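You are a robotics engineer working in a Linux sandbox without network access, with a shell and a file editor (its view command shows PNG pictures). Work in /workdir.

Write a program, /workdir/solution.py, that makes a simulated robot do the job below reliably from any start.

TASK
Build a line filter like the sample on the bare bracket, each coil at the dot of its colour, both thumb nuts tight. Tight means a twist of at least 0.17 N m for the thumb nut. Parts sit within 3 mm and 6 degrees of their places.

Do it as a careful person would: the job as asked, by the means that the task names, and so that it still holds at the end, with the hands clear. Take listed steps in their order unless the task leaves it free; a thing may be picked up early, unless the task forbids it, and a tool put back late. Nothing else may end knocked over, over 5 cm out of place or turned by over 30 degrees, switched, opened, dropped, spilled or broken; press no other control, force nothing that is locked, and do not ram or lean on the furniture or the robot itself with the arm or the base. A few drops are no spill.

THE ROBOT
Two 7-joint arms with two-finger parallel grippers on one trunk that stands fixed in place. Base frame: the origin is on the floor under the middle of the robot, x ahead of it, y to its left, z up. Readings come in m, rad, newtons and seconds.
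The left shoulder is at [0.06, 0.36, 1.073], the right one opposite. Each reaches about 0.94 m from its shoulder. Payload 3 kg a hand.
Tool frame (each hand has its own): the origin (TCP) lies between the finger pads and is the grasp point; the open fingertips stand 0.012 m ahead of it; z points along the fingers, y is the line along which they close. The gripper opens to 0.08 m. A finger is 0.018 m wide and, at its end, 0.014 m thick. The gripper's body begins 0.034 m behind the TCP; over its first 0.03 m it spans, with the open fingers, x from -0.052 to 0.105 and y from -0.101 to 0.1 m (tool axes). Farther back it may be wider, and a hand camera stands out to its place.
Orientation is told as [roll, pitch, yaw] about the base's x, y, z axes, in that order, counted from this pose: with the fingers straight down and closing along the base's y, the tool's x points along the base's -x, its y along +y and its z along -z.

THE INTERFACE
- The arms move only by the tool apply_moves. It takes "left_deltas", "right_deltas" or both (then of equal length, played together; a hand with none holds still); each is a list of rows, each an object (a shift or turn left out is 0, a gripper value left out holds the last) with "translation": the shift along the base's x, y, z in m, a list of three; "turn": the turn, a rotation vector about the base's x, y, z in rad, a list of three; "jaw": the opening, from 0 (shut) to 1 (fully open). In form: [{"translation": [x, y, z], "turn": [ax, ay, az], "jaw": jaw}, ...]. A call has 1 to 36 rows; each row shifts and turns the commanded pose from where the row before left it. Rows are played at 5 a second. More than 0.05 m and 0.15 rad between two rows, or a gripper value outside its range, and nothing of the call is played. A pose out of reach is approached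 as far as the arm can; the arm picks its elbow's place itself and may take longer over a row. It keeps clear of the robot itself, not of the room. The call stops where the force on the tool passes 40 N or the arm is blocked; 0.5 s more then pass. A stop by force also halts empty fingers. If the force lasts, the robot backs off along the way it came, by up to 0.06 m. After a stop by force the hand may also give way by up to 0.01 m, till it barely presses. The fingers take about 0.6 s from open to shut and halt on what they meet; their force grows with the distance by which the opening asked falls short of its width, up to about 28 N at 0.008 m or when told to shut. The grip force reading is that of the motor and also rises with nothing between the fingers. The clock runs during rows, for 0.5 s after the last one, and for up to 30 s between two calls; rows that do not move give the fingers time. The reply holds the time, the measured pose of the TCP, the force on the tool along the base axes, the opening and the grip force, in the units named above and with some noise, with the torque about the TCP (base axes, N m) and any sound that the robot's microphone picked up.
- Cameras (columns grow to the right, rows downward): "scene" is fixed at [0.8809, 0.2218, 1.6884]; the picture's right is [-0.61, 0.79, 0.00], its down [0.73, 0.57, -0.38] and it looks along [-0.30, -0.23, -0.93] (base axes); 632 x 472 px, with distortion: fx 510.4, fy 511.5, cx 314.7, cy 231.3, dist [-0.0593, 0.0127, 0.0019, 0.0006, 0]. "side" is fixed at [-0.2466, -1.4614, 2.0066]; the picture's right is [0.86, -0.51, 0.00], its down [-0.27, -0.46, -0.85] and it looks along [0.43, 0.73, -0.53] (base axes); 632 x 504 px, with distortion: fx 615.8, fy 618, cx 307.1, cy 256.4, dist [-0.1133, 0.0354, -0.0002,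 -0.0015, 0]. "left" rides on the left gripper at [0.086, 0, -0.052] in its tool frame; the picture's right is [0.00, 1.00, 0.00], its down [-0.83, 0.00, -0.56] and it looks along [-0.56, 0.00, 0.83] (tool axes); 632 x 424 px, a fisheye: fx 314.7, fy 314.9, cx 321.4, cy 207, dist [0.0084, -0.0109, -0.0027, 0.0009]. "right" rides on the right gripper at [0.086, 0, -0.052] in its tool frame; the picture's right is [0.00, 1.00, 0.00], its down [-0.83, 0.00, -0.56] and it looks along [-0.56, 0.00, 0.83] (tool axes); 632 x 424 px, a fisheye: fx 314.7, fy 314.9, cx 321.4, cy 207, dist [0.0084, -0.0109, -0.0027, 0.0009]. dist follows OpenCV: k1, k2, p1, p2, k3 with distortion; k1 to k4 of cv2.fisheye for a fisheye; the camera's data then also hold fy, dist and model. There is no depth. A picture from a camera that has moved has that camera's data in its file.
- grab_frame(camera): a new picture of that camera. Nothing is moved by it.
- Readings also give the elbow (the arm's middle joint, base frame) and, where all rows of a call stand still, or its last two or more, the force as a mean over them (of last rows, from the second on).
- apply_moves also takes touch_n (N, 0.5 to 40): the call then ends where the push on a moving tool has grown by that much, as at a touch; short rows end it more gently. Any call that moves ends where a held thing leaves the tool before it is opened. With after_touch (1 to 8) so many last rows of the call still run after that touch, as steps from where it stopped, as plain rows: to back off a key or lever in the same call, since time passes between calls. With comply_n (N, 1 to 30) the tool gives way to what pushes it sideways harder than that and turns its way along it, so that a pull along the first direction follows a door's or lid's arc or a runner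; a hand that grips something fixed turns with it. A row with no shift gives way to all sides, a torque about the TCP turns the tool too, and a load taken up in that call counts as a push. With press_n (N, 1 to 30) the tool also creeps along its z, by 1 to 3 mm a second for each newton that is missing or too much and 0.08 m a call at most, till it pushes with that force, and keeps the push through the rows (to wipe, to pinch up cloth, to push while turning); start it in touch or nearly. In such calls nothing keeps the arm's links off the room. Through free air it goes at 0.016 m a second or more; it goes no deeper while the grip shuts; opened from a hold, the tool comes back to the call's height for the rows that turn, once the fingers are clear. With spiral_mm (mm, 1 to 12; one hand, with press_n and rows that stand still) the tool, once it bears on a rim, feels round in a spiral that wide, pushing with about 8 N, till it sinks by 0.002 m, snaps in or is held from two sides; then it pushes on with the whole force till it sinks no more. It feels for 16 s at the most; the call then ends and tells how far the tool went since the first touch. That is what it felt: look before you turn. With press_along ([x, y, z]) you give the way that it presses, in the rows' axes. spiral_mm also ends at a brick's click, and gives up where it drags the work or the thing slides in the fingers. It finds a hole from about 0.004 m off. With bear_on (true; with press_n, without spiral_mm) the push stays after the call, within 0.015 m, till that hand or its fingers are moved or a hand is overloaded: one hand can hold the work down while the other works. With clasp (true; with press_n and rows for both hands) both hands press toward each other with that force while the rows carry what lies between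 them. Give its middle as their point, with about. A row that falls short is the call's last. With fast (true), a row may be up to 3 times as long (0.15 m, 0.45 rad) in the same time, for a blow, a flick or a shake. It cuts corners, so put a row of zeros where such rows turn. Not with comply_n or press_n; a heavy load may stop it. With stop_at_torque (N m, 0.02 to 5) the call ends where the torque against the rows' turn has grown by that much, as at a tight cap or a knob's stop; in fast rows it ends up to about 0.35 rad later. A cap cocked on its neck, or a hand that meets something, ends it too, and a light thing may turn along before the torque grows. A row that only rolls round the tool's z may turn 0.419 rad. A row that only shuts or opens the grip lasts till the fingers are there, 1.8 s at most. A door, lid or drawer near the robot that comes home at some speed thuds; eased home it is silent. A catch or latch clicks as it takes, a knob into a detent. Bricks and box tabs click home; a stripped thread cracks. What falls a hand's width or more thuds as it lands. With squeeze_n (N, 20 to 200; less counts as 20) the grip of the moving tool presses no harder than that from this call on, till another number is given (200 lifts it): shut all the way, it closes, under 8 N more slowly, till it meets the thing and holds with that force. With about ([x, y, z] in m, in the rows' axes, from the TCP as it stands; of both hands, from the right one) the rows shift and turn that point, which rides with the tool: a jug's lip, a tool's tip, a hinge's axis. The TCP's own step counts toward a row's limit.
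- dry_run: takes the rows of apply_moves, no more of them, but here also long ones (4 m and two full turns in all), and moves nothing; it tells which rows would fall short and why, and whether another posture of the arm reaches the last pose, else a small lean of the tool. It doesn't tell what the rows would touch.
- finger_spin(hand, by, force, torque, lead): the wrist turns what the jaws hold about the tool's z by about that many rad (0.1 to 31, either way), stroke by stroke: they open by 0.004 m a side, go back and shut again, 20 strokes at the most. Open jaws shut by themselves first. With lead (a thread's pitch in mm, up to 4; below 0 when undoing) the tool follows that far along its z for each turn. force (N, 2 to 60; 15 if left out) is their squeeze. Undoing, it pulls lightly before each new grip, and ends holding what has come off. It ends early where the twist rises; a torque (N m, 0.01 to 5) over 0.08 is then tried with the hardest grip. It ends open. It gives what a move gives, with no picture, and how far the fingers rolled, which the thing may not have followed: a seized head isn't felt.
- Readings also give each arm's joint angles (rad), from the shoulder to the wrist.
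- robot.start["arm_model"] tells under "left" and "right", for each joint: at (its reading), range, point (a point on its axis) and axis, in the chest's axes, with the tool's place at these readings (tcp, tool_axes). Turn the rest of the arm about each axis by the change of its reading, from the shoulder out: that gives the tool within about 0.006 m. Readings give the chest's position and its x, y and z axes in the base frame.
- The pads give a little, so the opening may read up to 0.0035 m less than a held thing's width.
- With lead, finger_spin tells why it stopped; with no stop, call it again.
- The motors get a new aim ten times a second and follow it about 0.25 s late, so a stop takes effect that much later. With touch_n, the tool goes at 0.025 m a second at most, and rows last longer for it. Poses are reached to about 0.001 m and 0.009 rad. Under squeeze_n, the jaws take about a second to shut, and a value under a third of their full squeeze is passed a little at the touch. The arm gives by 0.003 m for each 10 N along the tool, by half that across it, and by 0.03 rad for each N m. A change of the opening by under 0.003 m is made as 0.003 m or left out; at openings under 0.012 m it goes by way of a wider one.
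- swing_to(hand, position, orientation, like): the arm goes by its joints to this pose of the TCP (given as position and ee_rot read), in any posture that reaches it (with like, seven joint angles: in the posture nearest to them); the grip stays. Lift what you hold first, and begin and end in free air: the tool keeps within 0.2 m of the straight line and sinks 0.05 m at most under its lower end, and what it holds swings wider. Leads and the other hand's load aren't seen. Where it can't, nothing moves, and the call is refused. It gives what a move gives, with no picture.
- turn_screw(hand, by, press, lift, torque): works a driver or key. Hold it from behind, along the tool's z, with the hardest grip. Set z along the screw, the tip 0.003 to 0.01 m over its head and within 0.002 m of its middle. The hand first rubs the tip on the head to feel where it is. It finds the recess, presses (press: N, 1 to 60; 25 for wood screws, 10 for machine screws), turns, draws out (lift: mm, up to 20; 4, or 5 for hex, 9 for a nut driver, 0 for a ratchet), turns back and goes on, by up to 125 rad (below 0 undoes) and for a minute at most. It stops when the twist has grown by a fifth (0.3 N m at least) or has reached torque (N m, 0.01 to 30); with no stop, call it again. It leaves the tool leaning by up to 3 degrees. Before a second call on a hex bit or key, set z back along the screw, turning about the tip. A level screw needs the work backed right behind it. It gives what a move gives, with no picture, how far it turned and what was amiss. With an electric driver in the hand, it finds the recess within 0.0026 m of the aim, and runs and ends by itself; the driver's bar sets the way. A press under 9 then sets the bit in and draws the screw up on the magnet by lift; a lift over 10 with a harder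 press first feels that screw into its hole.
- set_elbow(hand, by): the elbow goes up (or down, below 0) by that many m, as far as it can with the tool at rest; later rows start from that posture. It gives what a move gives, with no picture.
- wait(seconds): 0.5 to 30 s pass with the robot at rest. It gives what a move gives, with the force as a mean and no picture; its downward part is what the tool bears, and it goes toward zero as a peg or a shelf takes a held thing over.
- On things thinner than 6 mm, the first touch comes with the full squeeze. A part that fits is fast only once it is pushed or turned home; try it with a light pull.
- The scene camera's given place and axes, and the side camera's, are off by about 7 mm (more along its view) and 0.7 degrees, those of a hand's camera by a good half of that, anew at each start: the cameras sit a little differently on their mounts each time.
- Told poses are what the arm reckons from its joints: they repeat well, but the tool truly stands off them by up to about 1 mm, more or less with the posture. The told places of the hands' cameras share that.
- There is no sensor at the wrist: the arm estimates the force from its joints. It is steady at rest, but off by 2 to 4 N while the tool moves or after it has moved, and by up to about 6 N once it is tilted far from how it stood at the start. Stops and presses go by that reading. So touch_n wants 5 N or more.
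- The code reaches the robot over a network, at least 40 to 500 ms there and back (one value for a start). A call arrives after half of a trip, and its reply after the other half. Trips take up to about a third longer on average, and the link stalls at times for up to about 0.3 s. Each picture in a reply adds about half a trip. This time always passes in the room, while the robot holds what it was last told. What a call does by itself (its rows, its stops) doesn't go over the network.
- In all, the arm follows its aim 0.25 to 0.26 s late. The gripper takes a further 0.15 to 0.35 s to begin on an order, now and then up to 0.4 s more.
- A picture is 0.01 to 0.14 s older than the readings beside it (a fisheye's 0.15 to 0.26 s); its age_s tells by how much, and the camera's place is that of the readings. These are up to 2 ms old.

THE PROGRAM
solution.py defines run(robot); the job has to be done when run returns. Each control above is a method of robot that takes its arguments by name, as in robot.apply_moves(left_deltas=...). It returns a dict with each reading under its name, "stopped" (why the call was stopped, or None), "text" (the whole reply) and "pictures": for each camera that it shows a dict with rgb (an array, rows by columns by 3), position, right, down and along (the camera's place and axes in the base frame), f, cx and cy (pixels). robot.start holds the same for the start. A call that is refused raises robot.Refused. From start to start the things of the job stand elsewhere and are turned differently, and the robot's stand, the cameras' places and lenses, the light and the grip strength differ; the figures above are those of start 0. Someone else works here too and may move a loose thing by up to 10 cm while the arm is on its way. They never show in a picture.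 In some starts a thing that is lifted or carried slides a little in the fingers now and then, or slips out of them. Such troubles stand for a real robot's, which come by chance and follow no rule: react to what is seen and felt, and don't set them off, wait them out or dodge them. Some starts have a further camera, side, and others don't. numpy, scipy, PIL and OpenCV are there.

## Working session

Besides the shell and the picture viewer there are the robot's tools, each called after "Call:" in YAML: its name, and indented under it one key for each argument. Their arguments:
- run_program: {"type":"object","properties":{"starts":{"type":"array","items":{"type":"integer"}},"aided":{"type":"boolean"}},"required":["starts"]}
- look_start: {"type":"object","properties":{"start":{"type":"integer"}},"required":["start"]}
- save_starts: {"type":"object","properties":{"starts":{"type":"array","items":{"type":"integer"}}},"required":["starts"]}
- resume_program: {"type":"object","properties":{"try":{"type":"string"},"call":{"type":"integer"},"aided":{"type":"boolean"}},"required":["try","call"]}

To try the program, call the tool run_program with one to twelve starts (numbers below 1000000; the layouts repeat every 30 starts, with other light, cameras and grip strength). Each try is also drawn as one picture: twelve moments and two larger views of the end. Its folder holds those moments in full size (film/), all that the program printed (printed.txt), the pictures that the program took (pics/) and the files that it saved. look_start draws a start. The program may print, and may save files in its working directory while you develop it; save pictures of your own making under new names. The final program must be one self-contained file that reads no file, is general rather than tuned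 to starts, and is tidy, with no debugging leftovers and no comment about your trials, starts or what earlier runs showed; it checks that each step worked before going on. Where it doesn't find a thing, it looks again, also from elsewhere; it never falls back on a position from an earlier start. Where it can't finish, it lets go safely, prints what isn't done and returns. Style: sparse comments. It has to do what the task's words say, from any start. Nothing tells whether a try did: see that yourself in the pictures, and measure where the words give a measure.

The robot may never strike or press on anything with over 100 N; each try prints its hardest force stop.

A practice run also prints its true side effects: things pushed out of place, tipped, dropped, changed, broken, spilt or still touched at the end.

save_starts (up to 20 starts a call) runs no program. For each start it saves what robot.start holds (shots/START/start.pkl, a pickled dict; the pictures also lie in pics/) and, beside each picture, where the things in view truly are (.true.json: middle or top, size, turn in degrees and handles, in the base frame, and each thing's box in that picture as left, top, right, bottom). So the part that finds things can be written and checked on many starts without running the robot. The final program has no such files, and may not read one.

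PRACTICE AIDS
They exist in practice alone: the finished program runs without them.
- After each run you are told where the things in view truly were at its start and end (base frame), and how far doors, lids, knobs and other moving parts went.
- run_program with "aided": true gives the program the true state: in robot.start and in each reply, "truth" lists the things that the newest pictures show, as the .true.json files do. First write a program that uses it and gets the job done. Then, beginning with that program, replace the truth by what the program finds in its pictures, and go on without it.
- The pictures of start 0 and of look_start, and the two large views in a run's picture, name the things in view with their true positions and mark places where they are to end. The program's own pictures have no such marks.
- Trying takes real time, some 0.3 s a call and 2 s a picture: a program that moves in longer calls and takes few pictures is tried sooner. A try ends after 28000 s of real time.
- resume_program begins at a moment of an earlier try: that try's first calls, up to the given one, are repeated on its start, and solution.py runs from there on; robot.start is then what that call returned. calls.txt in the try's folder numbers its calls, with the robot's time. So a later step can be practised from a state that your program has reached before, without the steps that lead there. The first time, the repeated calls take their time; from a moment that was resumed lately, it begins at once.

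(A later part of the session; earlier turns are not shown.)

```bash
cd /workdir; python3 -c "
import pickle,json,glob
for s in range(40):
    d=pickle.load(open(f'shots/{s}/start.pkl','rb'))
    th={}
    for f in glob.glob(f'shots/{s}/pics/*.true.json'):
        for t in json.load(open(f))['things']:
            th[(t['name'],tuple(t['centre']))]=t
    print(s,list(d['pictures']),d['left_position'],d['right_position'],d['chest position'], d['pictures']['scene']['position'])
    if s<32:
      for k in sorted(th):
        t=th[k]; print('    ',t['name'],t['centre'],t['size'],t['yaw'],t['tilt'],t['foot_top_z'])
" | head -340
```

```text
0 ['scene', 'right', 'left', 'side'] [0.5126, 0.2721, 1.0486] [0.4979, -0.1441, 1.027] [0.0001, -0.0001, 1.073] [0.8809 0.2218 1.6884]
     clamp strap [0.793, 0.064, 0.764] [0.122, 0.029, 0.009] -114.0 0 [0.76, 0.769]
     filter bracket [0.668, 0.128, 0.81] [0.15, 0.084, 0.099] 106.0 0 [0.76, 0.859]
     green filter coil [0.669, 0.342, 0.78] [0.032, 0.04, 0.04] 13.0 0 [0.76, 0.8]
     laminated core [0.703, -0.052, 0.788] [0.062, 0.022, 0.056] -56.0 0 [0.76, 0.816]
     laminated yoke [0.796, 0.231, 0.767] [0.062, 0.022, 0.014] 10.0 0 [0.76, 0.774]
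     red filter coil [0.629, -0.015, 0.78] [0.032, 0.04, 0.04] 44.0 0 [0.76, 0.8]
     sample filter [0.811, -0.15, 0.827] [0.15, 0.084, 0.135] -89.0 0 [0.76, 0.895]
     thumb nut [0.627, -0.082, 0.766] [0.024, 0.024, 0.013] 76.0 0 [0.76, 0.773]
     thumb nut [0.638, -0.168, 0.766] [0.024, 0.024, 0.013] 42.0 0 [0.76, 0.773]
1 ['scene', 'right', 'left', 'side'] [0.4467, 0.3732, 1.0904] [0.51, -0.0944, 1.0809] [-0.0, 0.0001, 1.073] [0.25   0.1799 1.68  ]
     clamp strap [0.738, 0.197, 0.764] [0.122, 0.029, 0.009] 126.0 0 [0.76, 0.769]
     filter bracket [0.606, 0.231, 0.81] [0.15, 0.084, 0.099] -103.0 0 [0.76, 0.859]
     green filter coil [0.719, 0.379, 0.78] [0.032, 0.04, 0.04] -5.0 0 [0.76, 0.8]
     laminated core [0.742, 0.304, 0.788] [0.062, 0.022, 0.056] 2.0 0 [0.76, 0.816]
     laminated yoke [0.648, 0.089, 0.767] [0.062, 0.022, 0.014] -55.0 0 [0.76, 0.774]
     red filter coil [0.57, 0.089, 0.78] [0.032, 0.04, 0.04] 73.0 0 [0.76, 0.8]
     sample filter [0.76, -0.035, 0.827] [0.15, 0.084, 0.135] -90.0 0 [0.76, 0.895]
     thumb nut [0.6, -0.023, 0.766] [0.024, 0.024, 0.013] -125.0 0 [0.76, 0.773]
     thumb nut [0.666, -0.006, 0.766] [0.024, 0.024, 0.013] 62.0 0 [0.76, 0.773]
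2 ['scene', 'right', 'left', 'side'] [0.4693, 0.2691, 1.0731] [0.5017, -0.1141, 1.091] [-0.0001, 0.0001, 1.0731] [0.715  0.241  1.7315]
     clamp strap [0.749, 0.127, 0.764] [0.122, 0.029, 0.009] -92.0 0 [0.76, 0.769]
     filter bracket [0.623, 0.17, 0.81] [0.15, 0.084, 0.099] -178.0 0 [0.76, 0.859]
     green filter coil [0.721, 0.408, 0.78] [0.032, 0.04, 0.04] 156.0 0 [0.76, 0.8]
     laminated core [0.652, 0.306, 0.788] [0.062, 0.022, 0.056] -150.0 0 [0.76, 0.816]
     laminated yoke [0.671, -0.02, 0.767] [0.062, 0.022, 0.014] -64.0 0 [0.76, 0.774]
     red filter coil [0.648, 0.065, 0.78] [0.032, 0.04, 0.04] -43.0 0 [0.76, 0.8]
     sample filter [0.76, -0.085, 0.827] [0.15, 0.084, 0.135] -90.0 0 [0.76, 0.895]
     thumb nut [0.573, -0.087, 0.766] [0.024, 0.024, 0.013] -99.0 0 [0.76, 0.773]
     thumb nut [0.585, 0.041, 0.766] [0.024, 0.024, 0.013] -92.0 0 [0.76, 0.773]
3 ['scene', 'right', 'left', 'side'] [0.5927, 0.2749, 1.1006] [0.5154, -0.1855, 1.0323] [-0.0001, 0.0001, 1.073] [0.3423 0.0067 1.6807]
     choke core [0.906, 0.253, 0.778] [0.039, 0.022, 0.051] -125.0 90 [0.767, 0.789]
     clamp strap [0.78, 0.135, 0.764] [0.122, 0.029, 0.009] -75.0 0 [0.76, 0.769]
     copper coil [0.902, 0.24, 0.778] [0.024, 0.036, 0.051] -125.0 90 [0.76, 0.796]
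     filter bracket [0.666, 0.238, 0.81] [0.15, 0.084, 0.099] -89.0 0 [0.76, 0.859]
     green filter coil [0.76, 0.24, 0.78] [0.032, 0.04, 0.04] -17.0 0 [0.76, 0.8]
     laminated core [0.829, 0.314, 0.788] [0.062, 0.022, 0.056] -101.0 0 [0.76, 0.816]
     laminated yoke [0.649, -0.119, 0.767] [0.062, 0.022, 0.014] 53.0 0 [0.76, 0.774]
     red filter coil [0.665, 0.07, 0.78] [0.032, 0.04, 0.04] -68.0 0 [0.76, 0.8]
     sample filter [0.806, -0.102, 0.827] [0.15, 0.084, 0.135] -94.0 0 [0.76, 0.895]
     thumb nut [0.654, -0.014, 0.766] [0.024, 0.024, 0.013] 95.0 0 [0.76, 0.773]
     thumb nut [0.709, 0.002, 0.766] [0.024, 0.024, 0.013] -71.0 0 [0.76, 0.773]
4 ['scene', 'right', 'left', 'side'] [0.5586, 0.2722, 1.0255] [0.6622, -0.1872, 1.0051] [0.0, -0.0001, 1.0729] [0.7237 0.2941 1.6923]
     choke core [0.906, 0.203, 0.778] [0.039, 0.022, 0.051] -125.0 90 [0.767, 0.789]
     choke core [0.915, 0.108, 0.778] [0.039, 0.022, 0.051] -70.0 90 [0.767, 0.789]
     clamp strap [0.775, 0.284, 0.764] [0.122, 0.029, 0.009] 11.0 0 [0.76, 0.769]
     copper coil [0.902, 0.19, 0.778] [0.024, 0.036, 0.051] -125.0 90 [0.76, 0.796]
     copper coil [0.916, 0.211, 0.778] [0.024, 0.036, 0.051] -125.0 90 [0.76, 0.796]
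     filter bracket [0.676, 0.139, 0.81] [0.15, 0.084, 0.099] 20.0 0 [0.76, 0.859]
     flat screwdriver [0.983, -0.12, 0.772] [0.224, 0.028, 0.025] 5.0 0 [0.76, 0.785]
     green filter coil [0.663, 0.247, 0.78] [0.032, 0.04, 0.04] -105.0 0 [0.76, 0.8]
     hard disk [0.95, -0.005, 0.773] [0.102, 0.147, 0.026] -84.0 0 [0.76, 0.786]
     laminated core [0.804, 0.094, 0.788] [0.062, 0.022, 0.056] 109.0 0 [0.76, 0.816]
     laminated yoke [0.78, -0.005, 0.767] [0.062, 0.022, 0.014] -71.0 0 [0.76, 0.774]
     mobile phone [0.962, -0.306, 0.765] [0.072, 0.145, 0.011] -71.0 0 [0.76, 0.771]
     red filter coil [0.657, 0.001, 0.78] [0.032, 0.04, 0.04] 37.0 0 [0.76, 0.8]
     sample filter [0.771, -0.152, 0.827] [0.15, 0.084, 0.135] -97.0 0 [0.76, 0.895]
     thumb nut [0.626, -0.088, 0.766] [0.024, 0.024, 0.013] 162.0 0 [0.76, 0.773]
     thumb nut [0.647, -0.17, 0.766] [0.024, 0.024, 0.013] 159.0 0 [0.76, 0.773]
5 ['scene', 'right', 'left', 'side'] [0.4198, 0.334, 1.041] [0.609, -0.1331, 1.0572] [-0.0001, 0.0, 1.0731] [0.3126 0.0479 1.7043]
     clamp strap [0.724, 0.24, 0.764] [0.122, 0.029, 0.009] -136.0 0 [0.76, 0.769]
     filter bracket [0.604, 0.247, 0.81] [0.15, 0.084, 0.099] -93.0 0 [0.76, 0.859]
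     flat screwdriver [0.933, -0.02, 0.772] [0.224, 0.028, 0.025] 5.0 0 [0.76, 0.785]
     green filter coil [0.704, 0.433, 0.78] [0.032, 0.04, 0.04] 154.0 0 [0.76, 0.8]
     laminated core [0.562, 0.396, 0.788] [0.062, 0.022, 0.056] 88.0 0 [0.76, 0.816]
     laminated yoke [0.759, 0.155, 0.767] [0.062, 0.022, 0.014] 175.0 0 [0.76, 0.774]
     mobile phone [0.912, -0.206, 0.765] [0.072, 0.145, 0.011] -71.0 0 [0.76, 0.771]
     red filter coil [0.595, 0.094, 0.78] [0.032, 0.04, 0.04] 112.0 0 [0.76, 0.8]
     sample filter [0.762, -0.001, 0.827] [0.15, 0.084, 0.135] -91.0 0 [0.76, 0.895]
     thumb nut [0.618, 0.002, 0.766] [0.024, 0.024, 0.013] -105.0 0 [0.76, 0.773]
     thumb nut [0.664, 0.088, 0.766] [0.024, 0.024, 0.013] 107.0 0 [0.76, 0.773]
6 ['scene', 'right', 'left', 'side'] [0.6025, 0.2615, 1.1106] [0.5215, -0.2151, 1.0553] [0.0001, 0.0, 1.0731] [ 0.7624 -0.1024  1.7454]
     clamp strap [0.801, 0.149, 0.764] [0.122, 0.029, 0.009] -90.0 0 [0.76, 0.769]
     filter bracket [0.677, 0.154, 0.81] [0.15, 0.084, 0.099] -89.0 0 [0.76, 0.859]
     green filter coil [0.708, 0.301, 0.78] [0.032, 0.04, 0.04] 9.0 0 [0.76, 0.8]
     laminated core [0.638, 0.32, 0.788] [0.062, 0.022, 0.056] 74.0 0 [0.76, 0.816]
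     laminated yoke [0.806, -0.003, 0.767] [0.062, 0.022, 0.014] 119.0 0 [0.76, 0.774]
     red filter coil [0.656, -0.017, 0.78] [0.032, 0.04, 0.04] -110.0 0 [0.76, 0.8]
     sample filter [0.813, -0.17, 0.827] [0.15, 0.084, 0.135] -89.0 0 [0.76, 0.895]
     thumb nut [0.619, -0.087, 0.766] [0.024, 0.024, 0.013] -129.0 0 [0.76, 0.773]
     thumb nut [0.733, -0.063, 0.766] [0.024, 0.024, 0.013] 75.0 0 [0.76, 0.773]
7 ['scene', 'right', 'left', 'side'] [0.5994, 0.183, 1.016] [0.5285, -0.2489, 1.0919] [0.0, -0.0, 1.073] [ 0.6903 -0.2528  1.6793]
     choke core [0.906, 0.153, 0.778] [0.039, 0.022, 0.051] -125.0 90 [0.767, 0.789]
     choke core [0.915, 0.058, 0.778] [0.039, 0.022, 0.051] -70.0 90 [0.767, 0.789]
     clamp strap [0.807, 0.054, 0.764] [0.122, 0.029, 0.009] 84.0 0 [0.76, 0.769]
     copper coil [0.902, 0.14, 0.778] [0.024, 0.036, 0.051] -125.0 90 [0.76, 0.796]
     copper coil [0.915, 0.071, 0.778] [0.024, 0.036, 0.051] -70.0 90 [0.76, 0.796]
     copper coil [0.916, 0.161, 0.778] [0.024, 0.036, 0.051] -125.0 90 [0.76, 0.796]
     copper coil [0.923, 0.048, 0.778] [0.024, 0.036, 0.051] -70.0 90 [0.76, 0.796]
     filter bracket [0.679, 0.054, 0.81] [0.15, 0.084, 0.099] -97.0 0 [0.76, 0.859]
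     green filter coil [0.639, 0.294, 0.78] [0.032, 0.04, 0.04] -92.0 0 [0.76, 0.8]
     laminated core [0.745, 0.179, 0.788] [0.062, 0.022, 0.056] 24.0 0 [0.76, 0.816]
     laminated yoke [0.69, -0.22, 0.767] [0.062, 0.022, 0.014] 18.0 0 [0.76, 0.774]
     red filter coil [0.712, -0.096, 0.78] [0.032, 0.04, 0.04] -78.0 0 [0.76, 0.8]
     sample filter [0.81, -0.185, 0.827] [0.15, 0.084, 0.135] -90.0 0 [0.76, 0.895]
     steel yoke [0.931, 0.135, 0.778] [0.039, 0.022, 0.011] -125.0 90 [0.767, 0.789]
     thumb nut [0.635, -0.163, 0.766] [0.024, 0.024, 0.013] -54.0 0 [0.76, 0.773]
     thumb nut [0.653, -0.076, 0.766] [0.024, 0.024, 0.013] 27.0 0 [0.76, 0.773]
8 ['scene', 'right', 'left', 'side'] [0.5789, 0.2177, 1.0469] [0.6353, -0.2633, 1.1062] [-0.0, 0.0001, 1.073] [ 0.4196 -0.1768  1.7336]
     clamp strap [0.828, 0.107, 0.764] [0.122, 0.029, 0.009] 101.0 0 [0.76, 0.769]
     filter bracket [0.716, 0.156, 0.81] [0.15, 0.084, 0.099] -73.0 0 [0.76, 0.859]
     green filter coil [0.86, 0.371, 0.78] [0.032, 0.04, 0.04] 62.0 0 [0.76, 0.8]
     laminated core [0.69, 0.32, 0.788] [0.062, 0.022, 0.056] -116.0 0 [0.76, 0.816]
     laminated yoke [0.758, -0.103, 0.767] [0.062, 0.022, 0.014] -22.0 0 [0.76, 0.774]
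     red filter coil [0.687, 0.012, 0.78] [0.032, 0.04, 0.04] -87.0 0 [0.76, 0.8]
     sample filter [0.864, -0.101, 0.827] [0.15, 0.084, 0.135] -90.0 0 [0.76, 0.895]
     thumb nut [0.71, -0.045, 0.766] [0.024, 0.024, 0.013] 36.0 0 [0.76, 0.773]
     thumb nut [0.748, 0.003, 0.766] [0.024, 0.024, 0.013] -168.0 0 [0.76, 0.773]
9 ['scene', 'right', 'left', 'side'] [0.4911, 0.1823, 1.0564] [0.5694, -0.3111, 1.0467] [-0.0001, 0.0001, 1.0729] [ 0.7091 -0.093   1.7096]
     clamp strap [0.741, 0.005, 0.764] [0.122, 0.029, 0.009] -65.0 0 [0.76, 0.769]
     filter bracket [0.625, 0.043, 0.81] [0.15, 0.084, 0.099] 79.0 0 [0.76, 0.859]
     flat screwdriver [0.933, -0.22, 0.772] [0.224, 0.028, 0.025] 5.0 0 [0.76, 0.785]
     green filter coil [0.584, 0.201, 0.78] [0.032, 0.04, 0.04] 39.0 0 [0.76, 0.8]
     laminated core [0.691, 0.172, 0.788] [0.062, 0.022, 0.056] -23.0 0 [0.76, 0.816]
     laminated yoke [0.756, -0.091, 0.767] [0.062, 0.022, 0.014] 16.0 0 [0.76, 0.774]
     red filter coil [0.628, -0.099, 0.78] [0.032, 0.04, 0.04] -180.0 0 [0.76, 0.8]
     sample filter [0.759, -0.253, 0.827] [0.15, 0.084, 0.135] -89.0 0 [0.76, 0.895]
     thumb nut [0.611, -0.178, 0.766] [0.024, 0.024, 0.013] -102.0 0 [0.76, 0.773]
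     thumb nut [0.671, -0.152, 0.766] [0.024, 0.024, 0.013] -81.0 0 [0.76, 0.773]
10 ['scene', 'right', 'left', 'side'] [0.6367, 0.1405, 1.0347] [0.4572, -0.2698, 1.1114] [-0.0002, -0.0, 1.0731] [ 0.6939 -0.256   1.7324]
     choke core [0.956, 0.103, 0.778] [0.039, 0.022, 0.051] -125.0 90 [0.767, 0.789]
     choke core [0.965, 0.008, 0.778] [0.039, 0.022, 0.051] -70.0 90 [0.767, 0.789]
     clamp strap [0.755, 0.215, 0.764] [0.122, 0.029, 0.009] -98.0 0 [0.76, 0.769]
     copper coil [0.952, 0.09, 0.778] [0.024, 0.036, 0.051] -125.0 90 [0.76, 0.796]
     copper coil [0.965, 0.021, 0.778] [0.024, 0.036, 0.051] -70.0 90 [0.76, 0.796]
     copper coil [0.966, 0.111, 0.778] [0.024, 0.036, 0.051] -125.0 90 [0.76, 0.796]
     copper coil [0.973, -0.002, 0.778] [0.024, 0.036, 0.051] -70.0 90 [0.76, 0.796]
     filter bracket [0.773, 0.008, 0.81] [0.15, 0.084, 0.099] -83.0 0 [0.76, 0.859]
     green filter coil [0.834, 0.199, 0.78] [0.032, 0.04, 0.04] -148.0 0 [0.76, 0.8]
     laminated core [0.676, 0.201, 0.788] [0.062, 0.022, 0.056] 84.0 0 [0.76, 0.816]
     laminated yoke [0.799, -0.119, 0.767] [0.062, 0.022, 0.014] 142.0 0 [0.76, 0.774]
     red filter coil [0.712, -0.118, 0.78] [0.032, 0.04, 0.04] -71.0 0 [0.76, 0.8]
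     steel yoke [0.981, 0.085, 0.778] [0.039, 0.022, 0.011] -125.0 90 [0.767, 0.789]
     thumb nut [0.692, -0.209, 0.766] [0.024, 0.024, 0.013] 20.0 0 [0.76, 0.773]
     thumb nut [0.879, -0.1, 0.766] [0.024, 0.024, 0.013] -63.0 0 [0.76, 0.773]
11 ['scene', 'right', 'left', 'side'] [0.5488, 0.3037, 1.144] [0.5288, -0.1819, 1.0809] [0.0001, -0.0, 1.073] [0.7811 0.0112 1.7515]
     clamp strap [0.776, 0.339, 0.764] [0.122, 0.029, 0.009] -93.0 0 [0.76, 0.769]
     filter bracket [0.671, 0.179, 0.81] [0.15, 0.084, 0.099] -92.0 0 [0.76, 0.859]
     green filter coil [0.77, 0.238, 0.78] [0.032, 0.04, 0.04] -67.0 0 [0.76, 0.8]
     laminated core [0.671, 0.388, 0.788] [0.062, 0.022, 0.056] 101.0 0 [0.76, 0.816]
     laminated yoke [0.683, 0.037, 0.767] [0.062, 0.022, 0.014] 13.0 0 [0.76, 0.774]
     red filter coil [0.613, -0.025, 0.78] [0.032, 0.04, 0.04] 141.0 0 [0.76, 0.8]
     sample filter [0.803, -0.054, 0.827] [0.15, 0.084, 0.135] -86.0 0 [0.76, 0.895]
     thumb nut [0.693, -0.049, 0.766] [0.024, 0.024, 0.013] -24.0 0 [0.76, 0.773]
     thumb nut [0.794, 0.057, 0.766] [0.024, 0.024, 0.013] 84.0 0 [0.76, 0.773]
12 ['scene', 'right', 'left', 'side'] [0.6058, 0.2772, 1.1037] [0.5358, -0.1989, 1.1066] [-0.0001, -0.0001, 1.073] [0.7012 0.0548 1.7559]
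     clamp strap [0.837, 0.166, 0.764] [0.122, 0.029, 0.009] 76.0 0 [0.76, 0.769]
     filter bracket [0.72, 0.114, 0.81] [0.15, 0.084, 0.099] -87.0 0 [0.76, 0.859]
     green filter coil [0.8, 0.303, 0.78] [0.032, 0.04, 0.04] -129.0 0 [0.76, 0.8]
     laminated core [0.757, 0.372, 0.788] [0.062, 0.022, 0.056] -142.0 0 [0.76, 0.816]
     laminated yoke [0.826, 0.046, 0.767] [0.062, 0.022, 0.014] 79.0 0 [0.76, 0.774]
     red filter coil [0.71, -0.035, 0.78] [0.032, 0.04, 0.04] -74.0 0 [0.76, 0.8]
     thumb nut [0.702, -0.086, 0.766] [0.024, 0.024, 0.013] 176.0 0 [0.76, 0.773]
     thumb nut [0.719, -0.152, 0.766] [0.024, 0.024, 0.013] 178.0 0 [0.76, 0.773]
13 ['scene', 'right', 'left', 'side'] [0.4994, 0.2726, 1.0111] [0.5417, -0.1638, 1.041] [-0.0, -0.0, 1.073] [0.6836 0.199  1.7099]
     clamp strap [0.865, 0.233, 0.764] [0.122, 0.029, 0.009] -75.0 0 [0.76, 0.769]
     filter bracket [0.72, 0.21, 0.81] [0.15, 0.084, 0.099] 68.0 0 [0.76, 0.859]
     green filter coil [0.824, 0.342, 0.78] [0.032, 0.04, 0.04] 60.0 0 [0.76, 0.8]
     laminated core [0.884, 0.12, 0.788] [0.062, 0.022, 0.056] -89.0 0 [0.76, 0.816]
     laminated yoke [0.756, -0.098, 0.767] [0.062, 0.022, 0.014] 65.0 0 [0.76, 0.774]
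     red filter coil [0.682, 0.062, 0.78] [0.032, 0.04, 0.04] -54.0 0 [0.76, 0.8]
     sample filter [0.86, -0.035, 0.827] [0.15, 0.084, 0.135] -90.0 0 [0.76, 0.895]
     thumb nut [0.674, -0.003, 0.766] [0.024, 0.024, 0.013] -117.0 0 [0.76, 0.773]
     thumb nut [0.761, -0.02, 0.766] [0.024, 0.024, 0.013] -46.0 0 [0.76, 0.773]
14 ['scene', 'right', 'left', 'side'] [0.4596, 0.2657, 1.1022] [0.6072, -0.1907, 1.0698] [-0.0, 0.0, 1.0731] [0.5145 0.4063 1.7303]
     clamp strap [0.766, 0.299, 0.764] [0.122, 0.029, 0.009] -102.0 0 [0.76, 0.769]
     filter bracket [0.651, 0.212, 0.81] [0.15, 0.084, 0.099] -100.0 0 [0.76, 0.859]
     green filter coil [0.745, 0.411, 0.78] [0.032, 0.04, 0.04] 165.0 0 [0.76, 0.8]
     laminated core [0.562, 0.289, 0.788] [0.062, 0.022, 0.056] -94.0 0 [0.76, 0.816]
     laminated yoke [0.778, 0.088, 0.767] [0.062, 0.022, 0.014] 50.0 0 [0.76, 0.774]
< truncated lines 171-172 >
...    red filter coil [0.644, 0.057, 0.78] [0.032, 0.04, 0.04] 14.0 0 [0.76, 0.8]
     sample filter [0.745, -0.042, 0.827] [0.15, 0.084, 0.135] -79.0 0 [0.76, 0.895]
     thumb nut [0.586, -0.037, 0.766] [0.024, 0.024, 0.013] 153.0 0 [0.76, 0.773]
     thumb nut [0.602, -0.087, 0.766] [0.024, 0.024, 0.013] -151.0 0 [0.76, 0.773]
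15 ['scene', 'right', 'left', 'side'] [0.5249, 0.2959, 1.1225] [0.4954, -0.1413, 1.1209] [0.0001, 0.0001, 1.0731] [ 0.3527 -0.0123  1.6895]
     clamp strap [0.768, 0.152, 0.764] [0.122, 0.029, 0.009] -90.0 0 [0.76, 0.769]
     filter bracket [0.676, 0.213, 0.81] [0.15, 0.084, 0.099] -77.0 0 [0.76, 0.859]
     green filter coil [0.683, 0.341, 0.78] [0.032, 0.04, 0.04] 111.0 0 [0.76, 0.8]
     laminated core [0.813, 0.32, 0.788] [0.062, 0.022, 0.056] -105.0 0 [0.76, 0.816]
     laminated yoke [0.721, 0.038, 0.767] [0.062, 0.022, 0.014] -83.0 0 [0.76, 0.774]
     red filter coil [0.626, 0.05, 0.78] [0.032, 0.04, 0.04] -65.0 0 [0.76, 0.8]
     thumb nut [0.639, -0.039, 0.766] [0.024, 0.024, 0.013] 25.0 0 [0.76, 0.773]
     thumb nut [0.715, -0.036, 0.766] [0.024, 0.024, 0.013] -139.0 0 [0.76, 0.773]
16 ['scene', 'right', 'left', 'side'] [0.5652, 0.2511, 1.0383] [0.6056, -0.322, 1.0903] [-0.0001, 0.0001, 1.073] [ 0.545  -0.1541  1.7456]
     choke core [0.906, 0.203, 0.778] [0.039, 0.022, 0.051] -125.0 90 [0.767, 0.789]
     clamp strap [0.813, 0.128, 0.764] [0.122, 0.029, 0.009] -79.0 0 [0.76, 0.769]
     copper coil [0.902, 0.19, 0.778] [0.024, 0.036, 0.051] -125.0 90 [0.76, 0.796]
     copper coil [0.916, 0.211, 0.778] [0.024, 0.036, 0.051] -125.0 90 [0.76, 0.796]
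     filter bracket [0.686, 0.102, 0.81] [0.15, 0.084, 0.099] 98.0 0 [0.76, 0.859]
     green filter coil [0.646, 0.365, 0.78] [0.032, 0.04, 0.04] 147.0 0 [0.76, 0.8]
     laminated core [0.798, -0.013, 0.788] [0.062, 0.022, 0.056] 73.0 0 [0.76, 0.816]
     laminated yoke [0.741, -0.037, 0.767] [0.062, 0.022, 0.014] -96.0 0 [0.76, 0.774]
     red filter coil [0.647, -0.026, 0.78] [0.032, 0.04, 0.04] -53.0 0 [0.76, 0.8]
     sample filter [0.803, -0.162, 0.827] [0.15, 0.084, 0.135] -87.0 0 [0.76, 0.895]
     thumb nut [0.651, -0.103, 0.766] [0.024, 0.024, 0.013] -104.0 0 [0.76, 0.773]
     thumb nut [0.677, -0.157, 0.766] [0.024, 0.024, 0.013] -88.0 0 [0.76, 0.773]
17 ['scene', 'right', 'left', 'side'] [0.5227, 0.3623, 1.0441] [0.5444, -0.176, 1.1051] [0.0001, -0.0001, 1.073] [0.3696 0.1188 1.6953]
     clamp strap [0.864, 0.187, 0.764] [0.122, 0.029, 0.009] 75.0 0 [0.76, 0.769]
     filter bracket [0.719, 0.228, 0.81] [0.15, 0.084, 0.099] -84.0 0 [0.76, 0.859]
     green filter coil [0.815, 0.295, 0.78] [0.032, 0.04, 0.04] -83.0 0 [0.76, 0.8]
     laminated core [0.703, 0.383, 0.788] [0.062, 0.022, 0.056] 107.0 0 [0.76, 0.816]
     laminated yoke [0.695, -0.089, 0.767] [0.062, 0.022, 0.014] 95.0 0 [0.76, 0.774]
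     red filter coil [0.684, 0.095, 0.78] [0.032, 0.04, 0.04] -65.0 0 [0.76, 0.8]
     thumb nut [0.749, 0.028, 0.766] [0.024, 0.024, 0.013] -79.0 0 [0.76, 0.773]
     thumb nut [0.786, 0.114, 0.766] [0.024, 0.024, 0.013] -115.0 0 [0.76, 0.773]
18 ['scene', 'right', 'left', 'side'] [0.6228, 0.1789, 1.0968] [0.6043, -0.3216, 1.1029] [-0.0, 0.0003, 1.0729] [ 0.3201 -0.0975  1.6755]
     choke core [0.856, 0.153, 0.778] [0.039, 0.022, 0.051] -125.0 90 [0.767, 0.789]
     choke core [0.865, 0.058, 0.778] [0.039, 0.022, 0.051] -70.0 90 [0.767, 0.789]
     clamp strap [0.742, 0.035, 0.764] [0.122, 0.029, 0.009] 142.0 0 [0.76, 0.769]
     copper coil [0.852, 0.14, 0.778] [0.024, 0.036, 0.051] -125.0 90 [0.76, 0.796]
     copper coil [0.865, 0.071, 0.778] [0.024, 0.036, 0.051] -70.0 90 [0.76, 0.796]
     copper coil [0.866, 0.161, 0.778] [0.024, 0.036, 0.051] -125.0 90 [0.76, 0.796]
     copper coil [0.873, 0.048, 0.778] [0.024, 0.036, 0.051] -70.0 90 [0.76, 0.796]
     filter bracket [0.614, 0.089, 0.81] [0.15, 0.084, 0.099] -82.0 0 [0.76, 0.859]
     green filter coil [0.754, 0.139, 0.78] [0.032, 0.04, 0.04] -1.0 0 [0.76, 0.8]
     laminated core [0.642, 0.237, 0.788] [0.062, 0.022, 0.056] -11.0 0 [0.76, 0.816]
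     laminated yoke [0.759, -0.063, 0.767] [0.062, 0.022, 0.014] -68.0 0 [0.76, 0.774]
     red filter coil [0.619, -0.093, 0.78] [0.032, 0.04, 0.04] 120.0 0 [0.76, 0.8]
     sample filter [0.747, -0.21, 0.827] [0.15, 0.084, 0.135] -94.0 0 [0.76, 0.895]
     steel yoke [0.881, 0.135, 0.778] [0.039, 0.022, 0.011] -125.0 90 [0.767, 0.789]
     thumb nut [0.567, -0.212, 0.766] [0.024, 0.024, 0.013] -59.0 0 [0.76, 0.773]
     thumb nut [0.641, -0.179, 0.766] [0.024, 0.024, 0.013] 37.0 0 [0.76, 0.773]
19 ['scene', 'right', 'left', 'side'] [0.5605, 0.2999, 1.0518] [0.48, -0.2255, 1.0433] [-0.0001, 0.0, 1.073] [ 0.3703 -0.124   1.6785]
     clamp strap [0.796, 0.052, 0.764] [0.122, 0.029, 0.009] 30.0 0 [0.76, 0.769]
     filter bracket [0.666, 0.15, 0.81] [0.15, 0.084, 0.099] -96.0 0 [0.76, 0.859]
     green filter coil [0.767, 0.169, 0.78] [0.032, 0.04, 0.04] 106.0 0 [0.76, 0.8]
     laminated core [0.708, 0.295, 0.788] [0.062, 0.022, 0.056] 84.0 0 [0.76, 0.816]
     laminated yoke [0.796, -0.052, 0.767] [0.062, 0.022, 0.014] 167.0 0 [0.76, 0.774]
     red filter coil [0.715, -0.033, 0.78] [0.032, 0.04, 0.04] 135.0 0 [0.76, 0.8]
     sample filter [0.796, -0.201, 0.827] [0.15, 0.084, 0.135] -91.0 0 [0.76, 0.895]
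     thumb nut [0.652, -0.169, 0.766] [0.024, 0.024, 0.013] -88.0 0 [0.76, 0.773]
     thumb nut [0.665, -0.118, 0.766] [0.024, 0.024, 0.013] -16.0 0 [0.76, 0.773]
20 ['scene', 'right', 'left', 'side'] [0.6027, 0.2079, 1.0543] [0.6063, -0.326, 1.0897] [-0.0, 0.0002, 1.0731] [0.8542 0.0089 1.7213]
     choke core [0.906, 0.153, 0.778] [0.039, 0.022, 0.051] -125.0 90 [0.767, 0.789]
     choke core [0.915, 0.058, 0.778] [0.039, 0.022, 0.051] -70.0 90 [0.767, 0.789]
     clamp strap [0.791, -0.011, 0.764] [0.122, 0.029, 0.009] -113.0 0 [0.76, 0.769]
     copper coil [0.902, 0.14, 0.778] [0.024, 0.036, 0.051] -125.0 90 [0.76, 0.796]
     copper coil [0.915, 0.071, 0.778] [0.024, 0.036, 0.051] -70.0 90 [0.76, 0.796]
     copper coil [0.916, 0.161, 0.778] [0.024, 0.036, 0.051] -125.0 90 [0.76, 0.796]
     filter bracket [0.682, 0.071, 0.81] [0.15, 0.084, 0.099] -85.0 0 [0.76, 0.859]
     green filter coil [0.774, 0.123, 0.78] [0.032, 0.04, 0.04] 165.0 0 [0.76, 0.8]
     laminated core [0.677, 0.315, 0.788] [0.062, 0.022, 0.056] -13.0 0 [0.76, 0.816]
     laminated yoke [0.695, -0.127, 0.767] [0.062, 0.022, 0.014] -58.0 0 [0.76, 0.774]
     pliers [0.954, 0.272, 0.768] [0.173, 0.04, 0.016] -15.0 1 [0.758, 0.777]
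     red filter coil [0.628, -0.055, 0.78] [0.032, 0.04, 0.04] 45.0 0 [0.76, 0.8]
     sample filter [0.798, -0.212, 0.827] [0.15, 0.084, 0.135] -90.0 0 [0.76, 0.895]
     steel yoke [0.931, 0.135, 0.778] [0.039, 0.022, 0.011] -125.0 90 [0.767, 0.789]
     thumb nut [0.617, -0.149, 0.766] [0.024, 0.024, 0.013] 16.0 0 [0.76, 0.773]
     thumb nut [0.703, -0.236, 0.766] [0.024, 0.024, 0.013] -120.0 0 [0.76, 0.773]
21 ['scene', 'right', 'left', 'side'] [0.5179, 0.2148, 1.1056] [0.5113, -0.1995, 1.0873] [-0.0001, -0.0, 1.0729] [ 0.692  -0.0326  1.7576]
     clamp strap [0.754, 0.18, 0.764] [0.122, 0.029, 0.009] -168.0 0 [0.76, 0.769]
     filter bracket [0.64, 0.046, 0.81] [0.15, 0.084, 0.099] -92.0 0 [0.76, 0.859]
     green filter coil [0.659, 0.273, 0.78] [0.032, 0.04, 0.04] -128.0 0 [0.76, 0.8]
     laminated core [0.799, -0.022, 0.788] [0.062, 0.022, 0.056] -115.0 0 [0.76, 0.816]
     laminated yoke [0.725, -0.062, 0.767] [0.062, 0.022, 0.014] -116.0 0 [0.76, 0.774]
     red filter coil [0.655, -0.088, 0.78] [0.032, 0.04, 0.04] -131.0 0 [0.76, 0.8]
     sample filter [0.81, -0.185, 0.827] [0.15, 0.084, 0.135] -90.0 0 [0.76, 0.895]
     thumb nut [0.677, -0.178, 0.766] [0.024, 0.024, 0.013] -102.0 0 [0.76, 0.773]
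     thumb nut [0.727, -0.246, 0.766] [0.024, 0.024, 0.013] 161.0 0 [0.76, 0.773]
22 ['scene', 'right', 'left', 'side'] [0.5825, 0.2192, 1.01] [0.4761, -0.2772, 1.0354] [-0.0, -0.0001, 1.073] [0.7572 0.1915 1.766 ]
     clamp strap [0.884, 0.028, 0.764] [0.122, 0.029, 0.009] -173.0 0 [0.76, 0.769]
     filter bracket [0.747, 0.044, 0.81] [0.15, 0.084, 0.099] 95.0 0 [0.76, 0.859]
     green filter coil [0.779, 0.196, 0.78] [0.032, 0.04, 0.04] 3.0 0 [0.76, 0.8]
     laminated core [0.732, 0.312, 0.788] [0.062, 0.022, 0.056] -72.0 0 [0.76, 0.816]
     laminated yoke [0.765, -0.243, 0.767] [0.062, 0.022, 0.014] 177.0 0 [0.76, 0.774]
     red filter coil [0.755, -0.09, 0.78] [0.032, 0.04, 0.04] -90.0 0 [0.76, 0.8]
     thumb nut [0.722, -0.141, 0.766] [0.024, 0.024, 0.013] -117.0 0 [0.76, 0.773]
     thumb nut [0.791, -0.18, 0.766] [0.024, 0.024, 0.013] -7.0 0 [0.76, 0.773]
23 ['scene', 'right', 'left', 'side'] [0.5912, 0.2112, 1.0511] [0.6174, -0.3177, 1.0497] [0.0, 0.0003, 1.073] [ 0.8495 -0.1007  1.7421]
     clamp strap [0.833, 0.066, 0.764] [0.122, 0.029, 0.009] -91.0 0 [0.76, 0.769]
     filter bracket [0.703, 0.143, 0.81] [0.15, 0.084, 0.099] -84.0 0 [0.76, 0.859]
     green filter coil [0.824, 0.255, 0.78] [0.032, 0.04, 0.04] 33.0 0 [0.76, 0.8]
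     laminated core [0.758, 0.321, 0.788] [0.062, 0.022, 0.056] -66.0 0 [0.76, 0.816]
     laminated yoke [0.734, -0.124, 0.767] [0.062, 0.022, 0.014] 84.0 0 [0.76, 0.774]
     red filter coil [0.714, -0.05, 0.78] [0.032, 0.04, 0.04] -6.0 0 [0.76, 0.8]
     sample filter [0.821, -0.161, 0.827] [0.15, 0.084, 0.135] -94.0 0 [0.76, 0.895]
     thumb nut [0.665, -0.079, 0.766] [0.024, 0.024, 0.013] -74.0 0 [0.76, 0.773]
     thumb nut [0.779, -0.041, 0.766] [0.024, 0.024, 0.013] -27.0 0 [0.76, 0.773]
24 ['scene', 'right', 'left', 'side'] [0.6281, 0.2607, 1.0761] [0.6159, -0.2887, 1.0352] [-0.0, -0.0, 1.0728] [ 0.3118 -0.008   1.703 ]
     choke core [0.906, 0.153, 0.778] [0.039, 0.022, 0.051] -125.0 90 [0.767, 0.789]
     clamp strap [0.67, 0.31, 0.764] [0.122, 0.029, 0.009] 9.0 0 [0.76, 0.769]
     copper coil [0.902, 0.14, 0.778] [0.024, 0.036, 0.051] -125.0 90 [0.76, 0.796]
     copper coil [0.916, 0.161, 0.778] [0.024, 0.036, 0.051] -125.0 90 [0.76, 0.796]
     filter bracket [0.653, 0.09, 0.81] [0.15, 0.084, 0.099] -84.0 0 [0.76, 0.859]
     flat screwdriver [0.983, -0.17, 0.772] [0.224, 0.028, 0.025] 5.0 0 [0.76, 0.785]
     green filter coil [0.822, 0.091, 0.78] [0.032, 0.04, 0.04] 103.0 0 [0.76, 0.8]
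     laminated core [0.77, 0.105, 0.788] [0.062, 0.022, 0.056] -93.0 0 [0.76, 0.816]
     laminated yoke [0.787, 0.01, 0.767] [0.062, 0.022, 0.014] -41.0 0 [0.76, 0.774]
     mobile phone [0.962, -0.356, 0.765] [0.072, 0.145, 0.011] -71.0 0 [0.76, 0.771]
     pliers [0.954, 0.272, 0.768] [0.173, 0.04, 0.016] -15.0 1 [0.758, 0.777]
     red filter coil [0.732, -0.089, 0.78] [0.032, 0.04, 0.04] -10.0 0 [0.76, 0.8]
     sample filter [0.81, -0.185, 0.827] [0.15, 0.084, 0.135] -90.0 0 [0.76, 0.895]
     steel yoke [0.931, 0.135, 0.778] [0.039, 0.022, 0.011] -125.0 90 [0.767, 0.789]
     thumb nut [0.686, -0.176, 0.766] [0.024, 0.024, 0.013] -173.0 0 [0.76, 0.773]
     thumb nut [0.72, -0.236, 0.766] [0.024, 0.024, 0.013] 133.0 0 [0.76, 0.773]
25 ['scene', 'right', 'left', 'side'] [0.5636, 0.3408, 1.0631] [0.5575, -0.1763, 1.0488] [-0.0, -0.0, 1.0731] [ 0.8737 -0.0307  1.6963]
     clamp strap [0.856, 0.062, 0.764] [0.122, 0.029, 0.009] 96.0 0 [0.76, 0.769]
     filter bracket [0.729, 0.111, 0.81] [0.15, 0.084, 0.099] 81.0 0 [0.76, 0.859]
     green filter coil [0.768, 0.265, 0.78] [0.032, 0.04, 0.04] 128.0 0 [0.76, 0.8]
     laminated core [0.693, 0.287, 0.788] [0.062, 0.022, 0.056] -147.0 0 [0.76, 0.816]
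     laminated yoke [0.829, 0.187, 0.767] [0.062, 0.022, 0.014] -109.0 0 [0.76, 0.774]
     red filter coil [0.736, -0.029, 0.78] [0.032, 0.04, 0.04] -21.0 0 [0.76, 0.8]
     sample filter [0.851, -0.164, 0.827] [0.15, 0.084, 0.135] -97.0 0 [0.76, 0.895]
     thumb nut [0.724, -0.112, 0.766] [0.024, 0.024, 0.013] -52.0 0 [0.76, 0.773]
     thumb nut [0.743, -0.196, 0.766] [0.024, 0.024, 0.013] 156.0 0 [0.76, 0.773]
26 ['scene', 'right', 'left', 'side'] [0.4947, 0.3425, 1.1141] [0.5011, -0.1342, 1.0362] [-0.0001, -0.0001, 1.073] [0.6403 0.2231 1.7201]
     clamp strap [0.7, -0.091, 0.764] [0.122, 0.029, 0.009] -89.0 0 [0.76, 0.769]
     filter bracket [0.656, 0.186, 0.81] [0.15, 0.084, 0.099] -93.0 0 [0.76, 0.859]
     green filter coil [0.795, 0.218, 0.78] [0.032, 0.04, 0.04] -44.0 0 [0.76, 0.8]
     laminated core [0.782, 0.304, 0.788] [0.062, 0.022, 0.056] 68.0 0 [0.76, 0.816]
     laminated yoke [0.771, 0.116, 0.767] [0.062, 0.022, 0.014] 48.0 0 [0.76, 0.774]
     red filter coil [0.715, 0.015, 0.78] [0.032, 0.04, 0.04] 3.0 0 [0.76, 0.8]
     sample filter [0.81, -0.035, 0.827] [0.15, 0.084, 0.135] -90.0 0 [0.76, 0.895]
     thumb nut [0.647, 0.009, 0.766] [0.024, 0.024, 0.013] -67.0 0 [0.76, 0.773]
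     thumb nut [0.743, -0.036, 0.766] [0.024, 0.024, 0.013] -91.0 0 [0.76, 0.773]
27 ['scene', 'right', 'left', 'side'] [0.4983, 0.2618, 1.0288] [0.5187, -0.2087, 1.0883] [0.0001, 0.0, 1.073] [ 0.3469 -0.0912  1.6618]
     clamp strap [0.809, 0.208, 0.764] [0.122, 0.029, 0.009] 112.0 0 [0.76, 0.769]
     filter bracket [0.675, 0.115, 0.81] [0.15, 0.084, 0.099] -3.0 0 [0.76, 0.859]
     green filter coil [0.697, 0.336, 0.78] [0.032, 0.04, 0.04] 172.0 0 [0.76, 0.8]
     laminated core [0.69, 0.224, 0.788] [0.062, 0.022, 0.056] 147.0 0 [0.76, 0.816]
     laminated yoke [0.84, -0.006, 0.767] [0.062, 0.022, 0.014] -90.0 0 [0.76, 0.774]
     red filter coil [0.629, 0.019, 0.78] [0.032, 0.04, 0.04] 32.0 0 [0.76, 0.8]
     sample filter [0.81, -0.135, 0.827] [0.15, 0.084, 0.135] -90.0 0 [0.76, 0.895]
     thumb nut [0.692, -0.111, 0.766] [0.024, 0.024, 0.013] 180.0 0 [0.76, 0.773]
     thumb nut [0.712, -0.156, 0.766] [0.024, 0.024, 0.013] -165.0 0 [0.76, 0.773]
28 ['scene', 'right', 'left', 'side'] [0.5032, 0.301, 1.1416] [0.6685, -0.2058, 1.1322] [-0.0, 0.0001, 1.0731] [0.7146 0.1568 1.7475]
     clamp strap [0.733, 0.154, 0.764] [0.122, 0.029, 0.009] -75.0 0 [0.76, 0.769]
     filter bracket [0.62, 0.161, 0.81] [0.15, 0.084, 0.099] -87.0 0 [0.76, 0.859]
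     green filter coil [0.707, 0.379, 0.78] [0.032, 0.04, 0.04] 90.0 0 [0.76, 0.8]
     laminated core [0.748, 0.042, 0.788] [0.062, 0.022, 0.056] 48.0 0 [0.76, 0.816]
     laminated yoke [0.656, 0.291, 0.767] [0.062, 0.022, 0.014] -53.0 0 [0.76, 0.774]
     mobile phone [0.912, -0.256, 0.765] [0.072, 0.145, 0.011] -71.0 0 [0.76, 0.771]
     red filter coil [0.607, 0.022, 0.78] [0.032, 0.04, 0.04] -178.0 0 [0.76, 0.8]
     sample filter [0.76, -0.085, 0.827] [0.15, 0.084, 0.135] -90.0 0 [0.76, 0.895]
     thumb nut [0.584, -0.063, 0.766] [0.024, 0.024, 0.013] -173.0 0 [0.76, 0.773]
     thumb nut [0.645, -0.057, 0.766] [0.024, 0.024, 0.013] -137.0 0 [0.76, 0.773]
29 ['scene', 'right', 'left', 'side'] [0.6788, 0.1478, 1.0291] [0.4714, -0.256, 1.0726] [0.0002, -0.0002, 1.073] [0.284  0.0168 1.6497]
     choke core [0.856, 0.103, 0.778] [0.039, 0.022, 0.051] -125.0 90 [0.767, 0.789]
     choke core [0.865, 0.008, 0.778] [0.039, 0.022, 0.051] -70.0 90 [0.767, 0.789]Exception ignored on flushing sys.stdout:
BrokenPipeError: [Errno 32] Broken pipe
```

```bash
cd /workdir; python3 -c "
import cv2,numpy,scipy,PIL; print(cv2.__version__,numpy.__version__,scipy.__version__,PIL.__version__)
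import pkgutil; print([m.name for m in pkgutil.iter_modules() if 'site-packages' in str(m.module_finder)])
"; which gcc g++ cc clang; lscpu | head -30
```

```text
4.12.0 2.3.5 1.16.1 12.3.0
['OpenGL', 'PIL', 'absl', 'etils', 'fsspec', 'glfw', 'importlib_resources', 'mujoco', 'numpy', 'scipy', 'typing_extensions', 'zipp']which: no gcc in (/usr/local/sbin:/usr/local/bin:/usr/sbin:/usr/bin:/sbin:/bin)
which: no g++ in (/usr/local/sbin:/usr/local/bin:/usr/sbin:/usr/bin:/sbin:/bin)
which: no cc in (/usr/local/sbin:/usr/local/bin:/usr/sbin:/usr/bin:/sbin:/bin)
which: no clang in (/usr/local/sbin:/usr/local/bin:/usr/sbin:/usr/bin:/sbin:/bin)
bash: lscpu: command not found
```

```bash
cd /workdir; mkdir -p dev; cat > dev/mont.py <<'E'
import cv2,sys,numpy as np
def mont(ims,cols,out,scale=1):
    ims=[cv2.imread(i) if isinstance(i,str) else i for i in ims]
    ims=[cv2.resize(i,None,fx=scale,fy=scale,interpolation=cv2.INTER_CUBIC if scale>1 else cv2.INTER_AREA) for i in ims]
    h=max(i.shape[0] for i in ims);w=max(i.shape[1] for i in ims)
    rows=(len(ims)+cols-1)//cols
    M=np.zeros((rows*h,cols*w,3),np.uint8)
    for k,i in enumerate(ims):
        M[k//cols*h:k//cols*h+i.shape[0],k%cols*w:k%cols*w+i.shape[1]]=i
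    cv2.imwrite(out,M)
if __name__=='__main__':
    mont(sys.argv[4:],int(sys.argv[1]),sys.argv[3],float(sys.argv[2]))
E
python3 -c "
import cv2
from dev.mont import mont
a=cv2.imread('shots/0/pics/000_scene.png')[170:450,110:480]
b=cv2.imread('shots/0/pics/000_right.png')[160:424,240:630]
mont([a,b],1,'dev/v.png',3)
"
```

```text
(no output)
```

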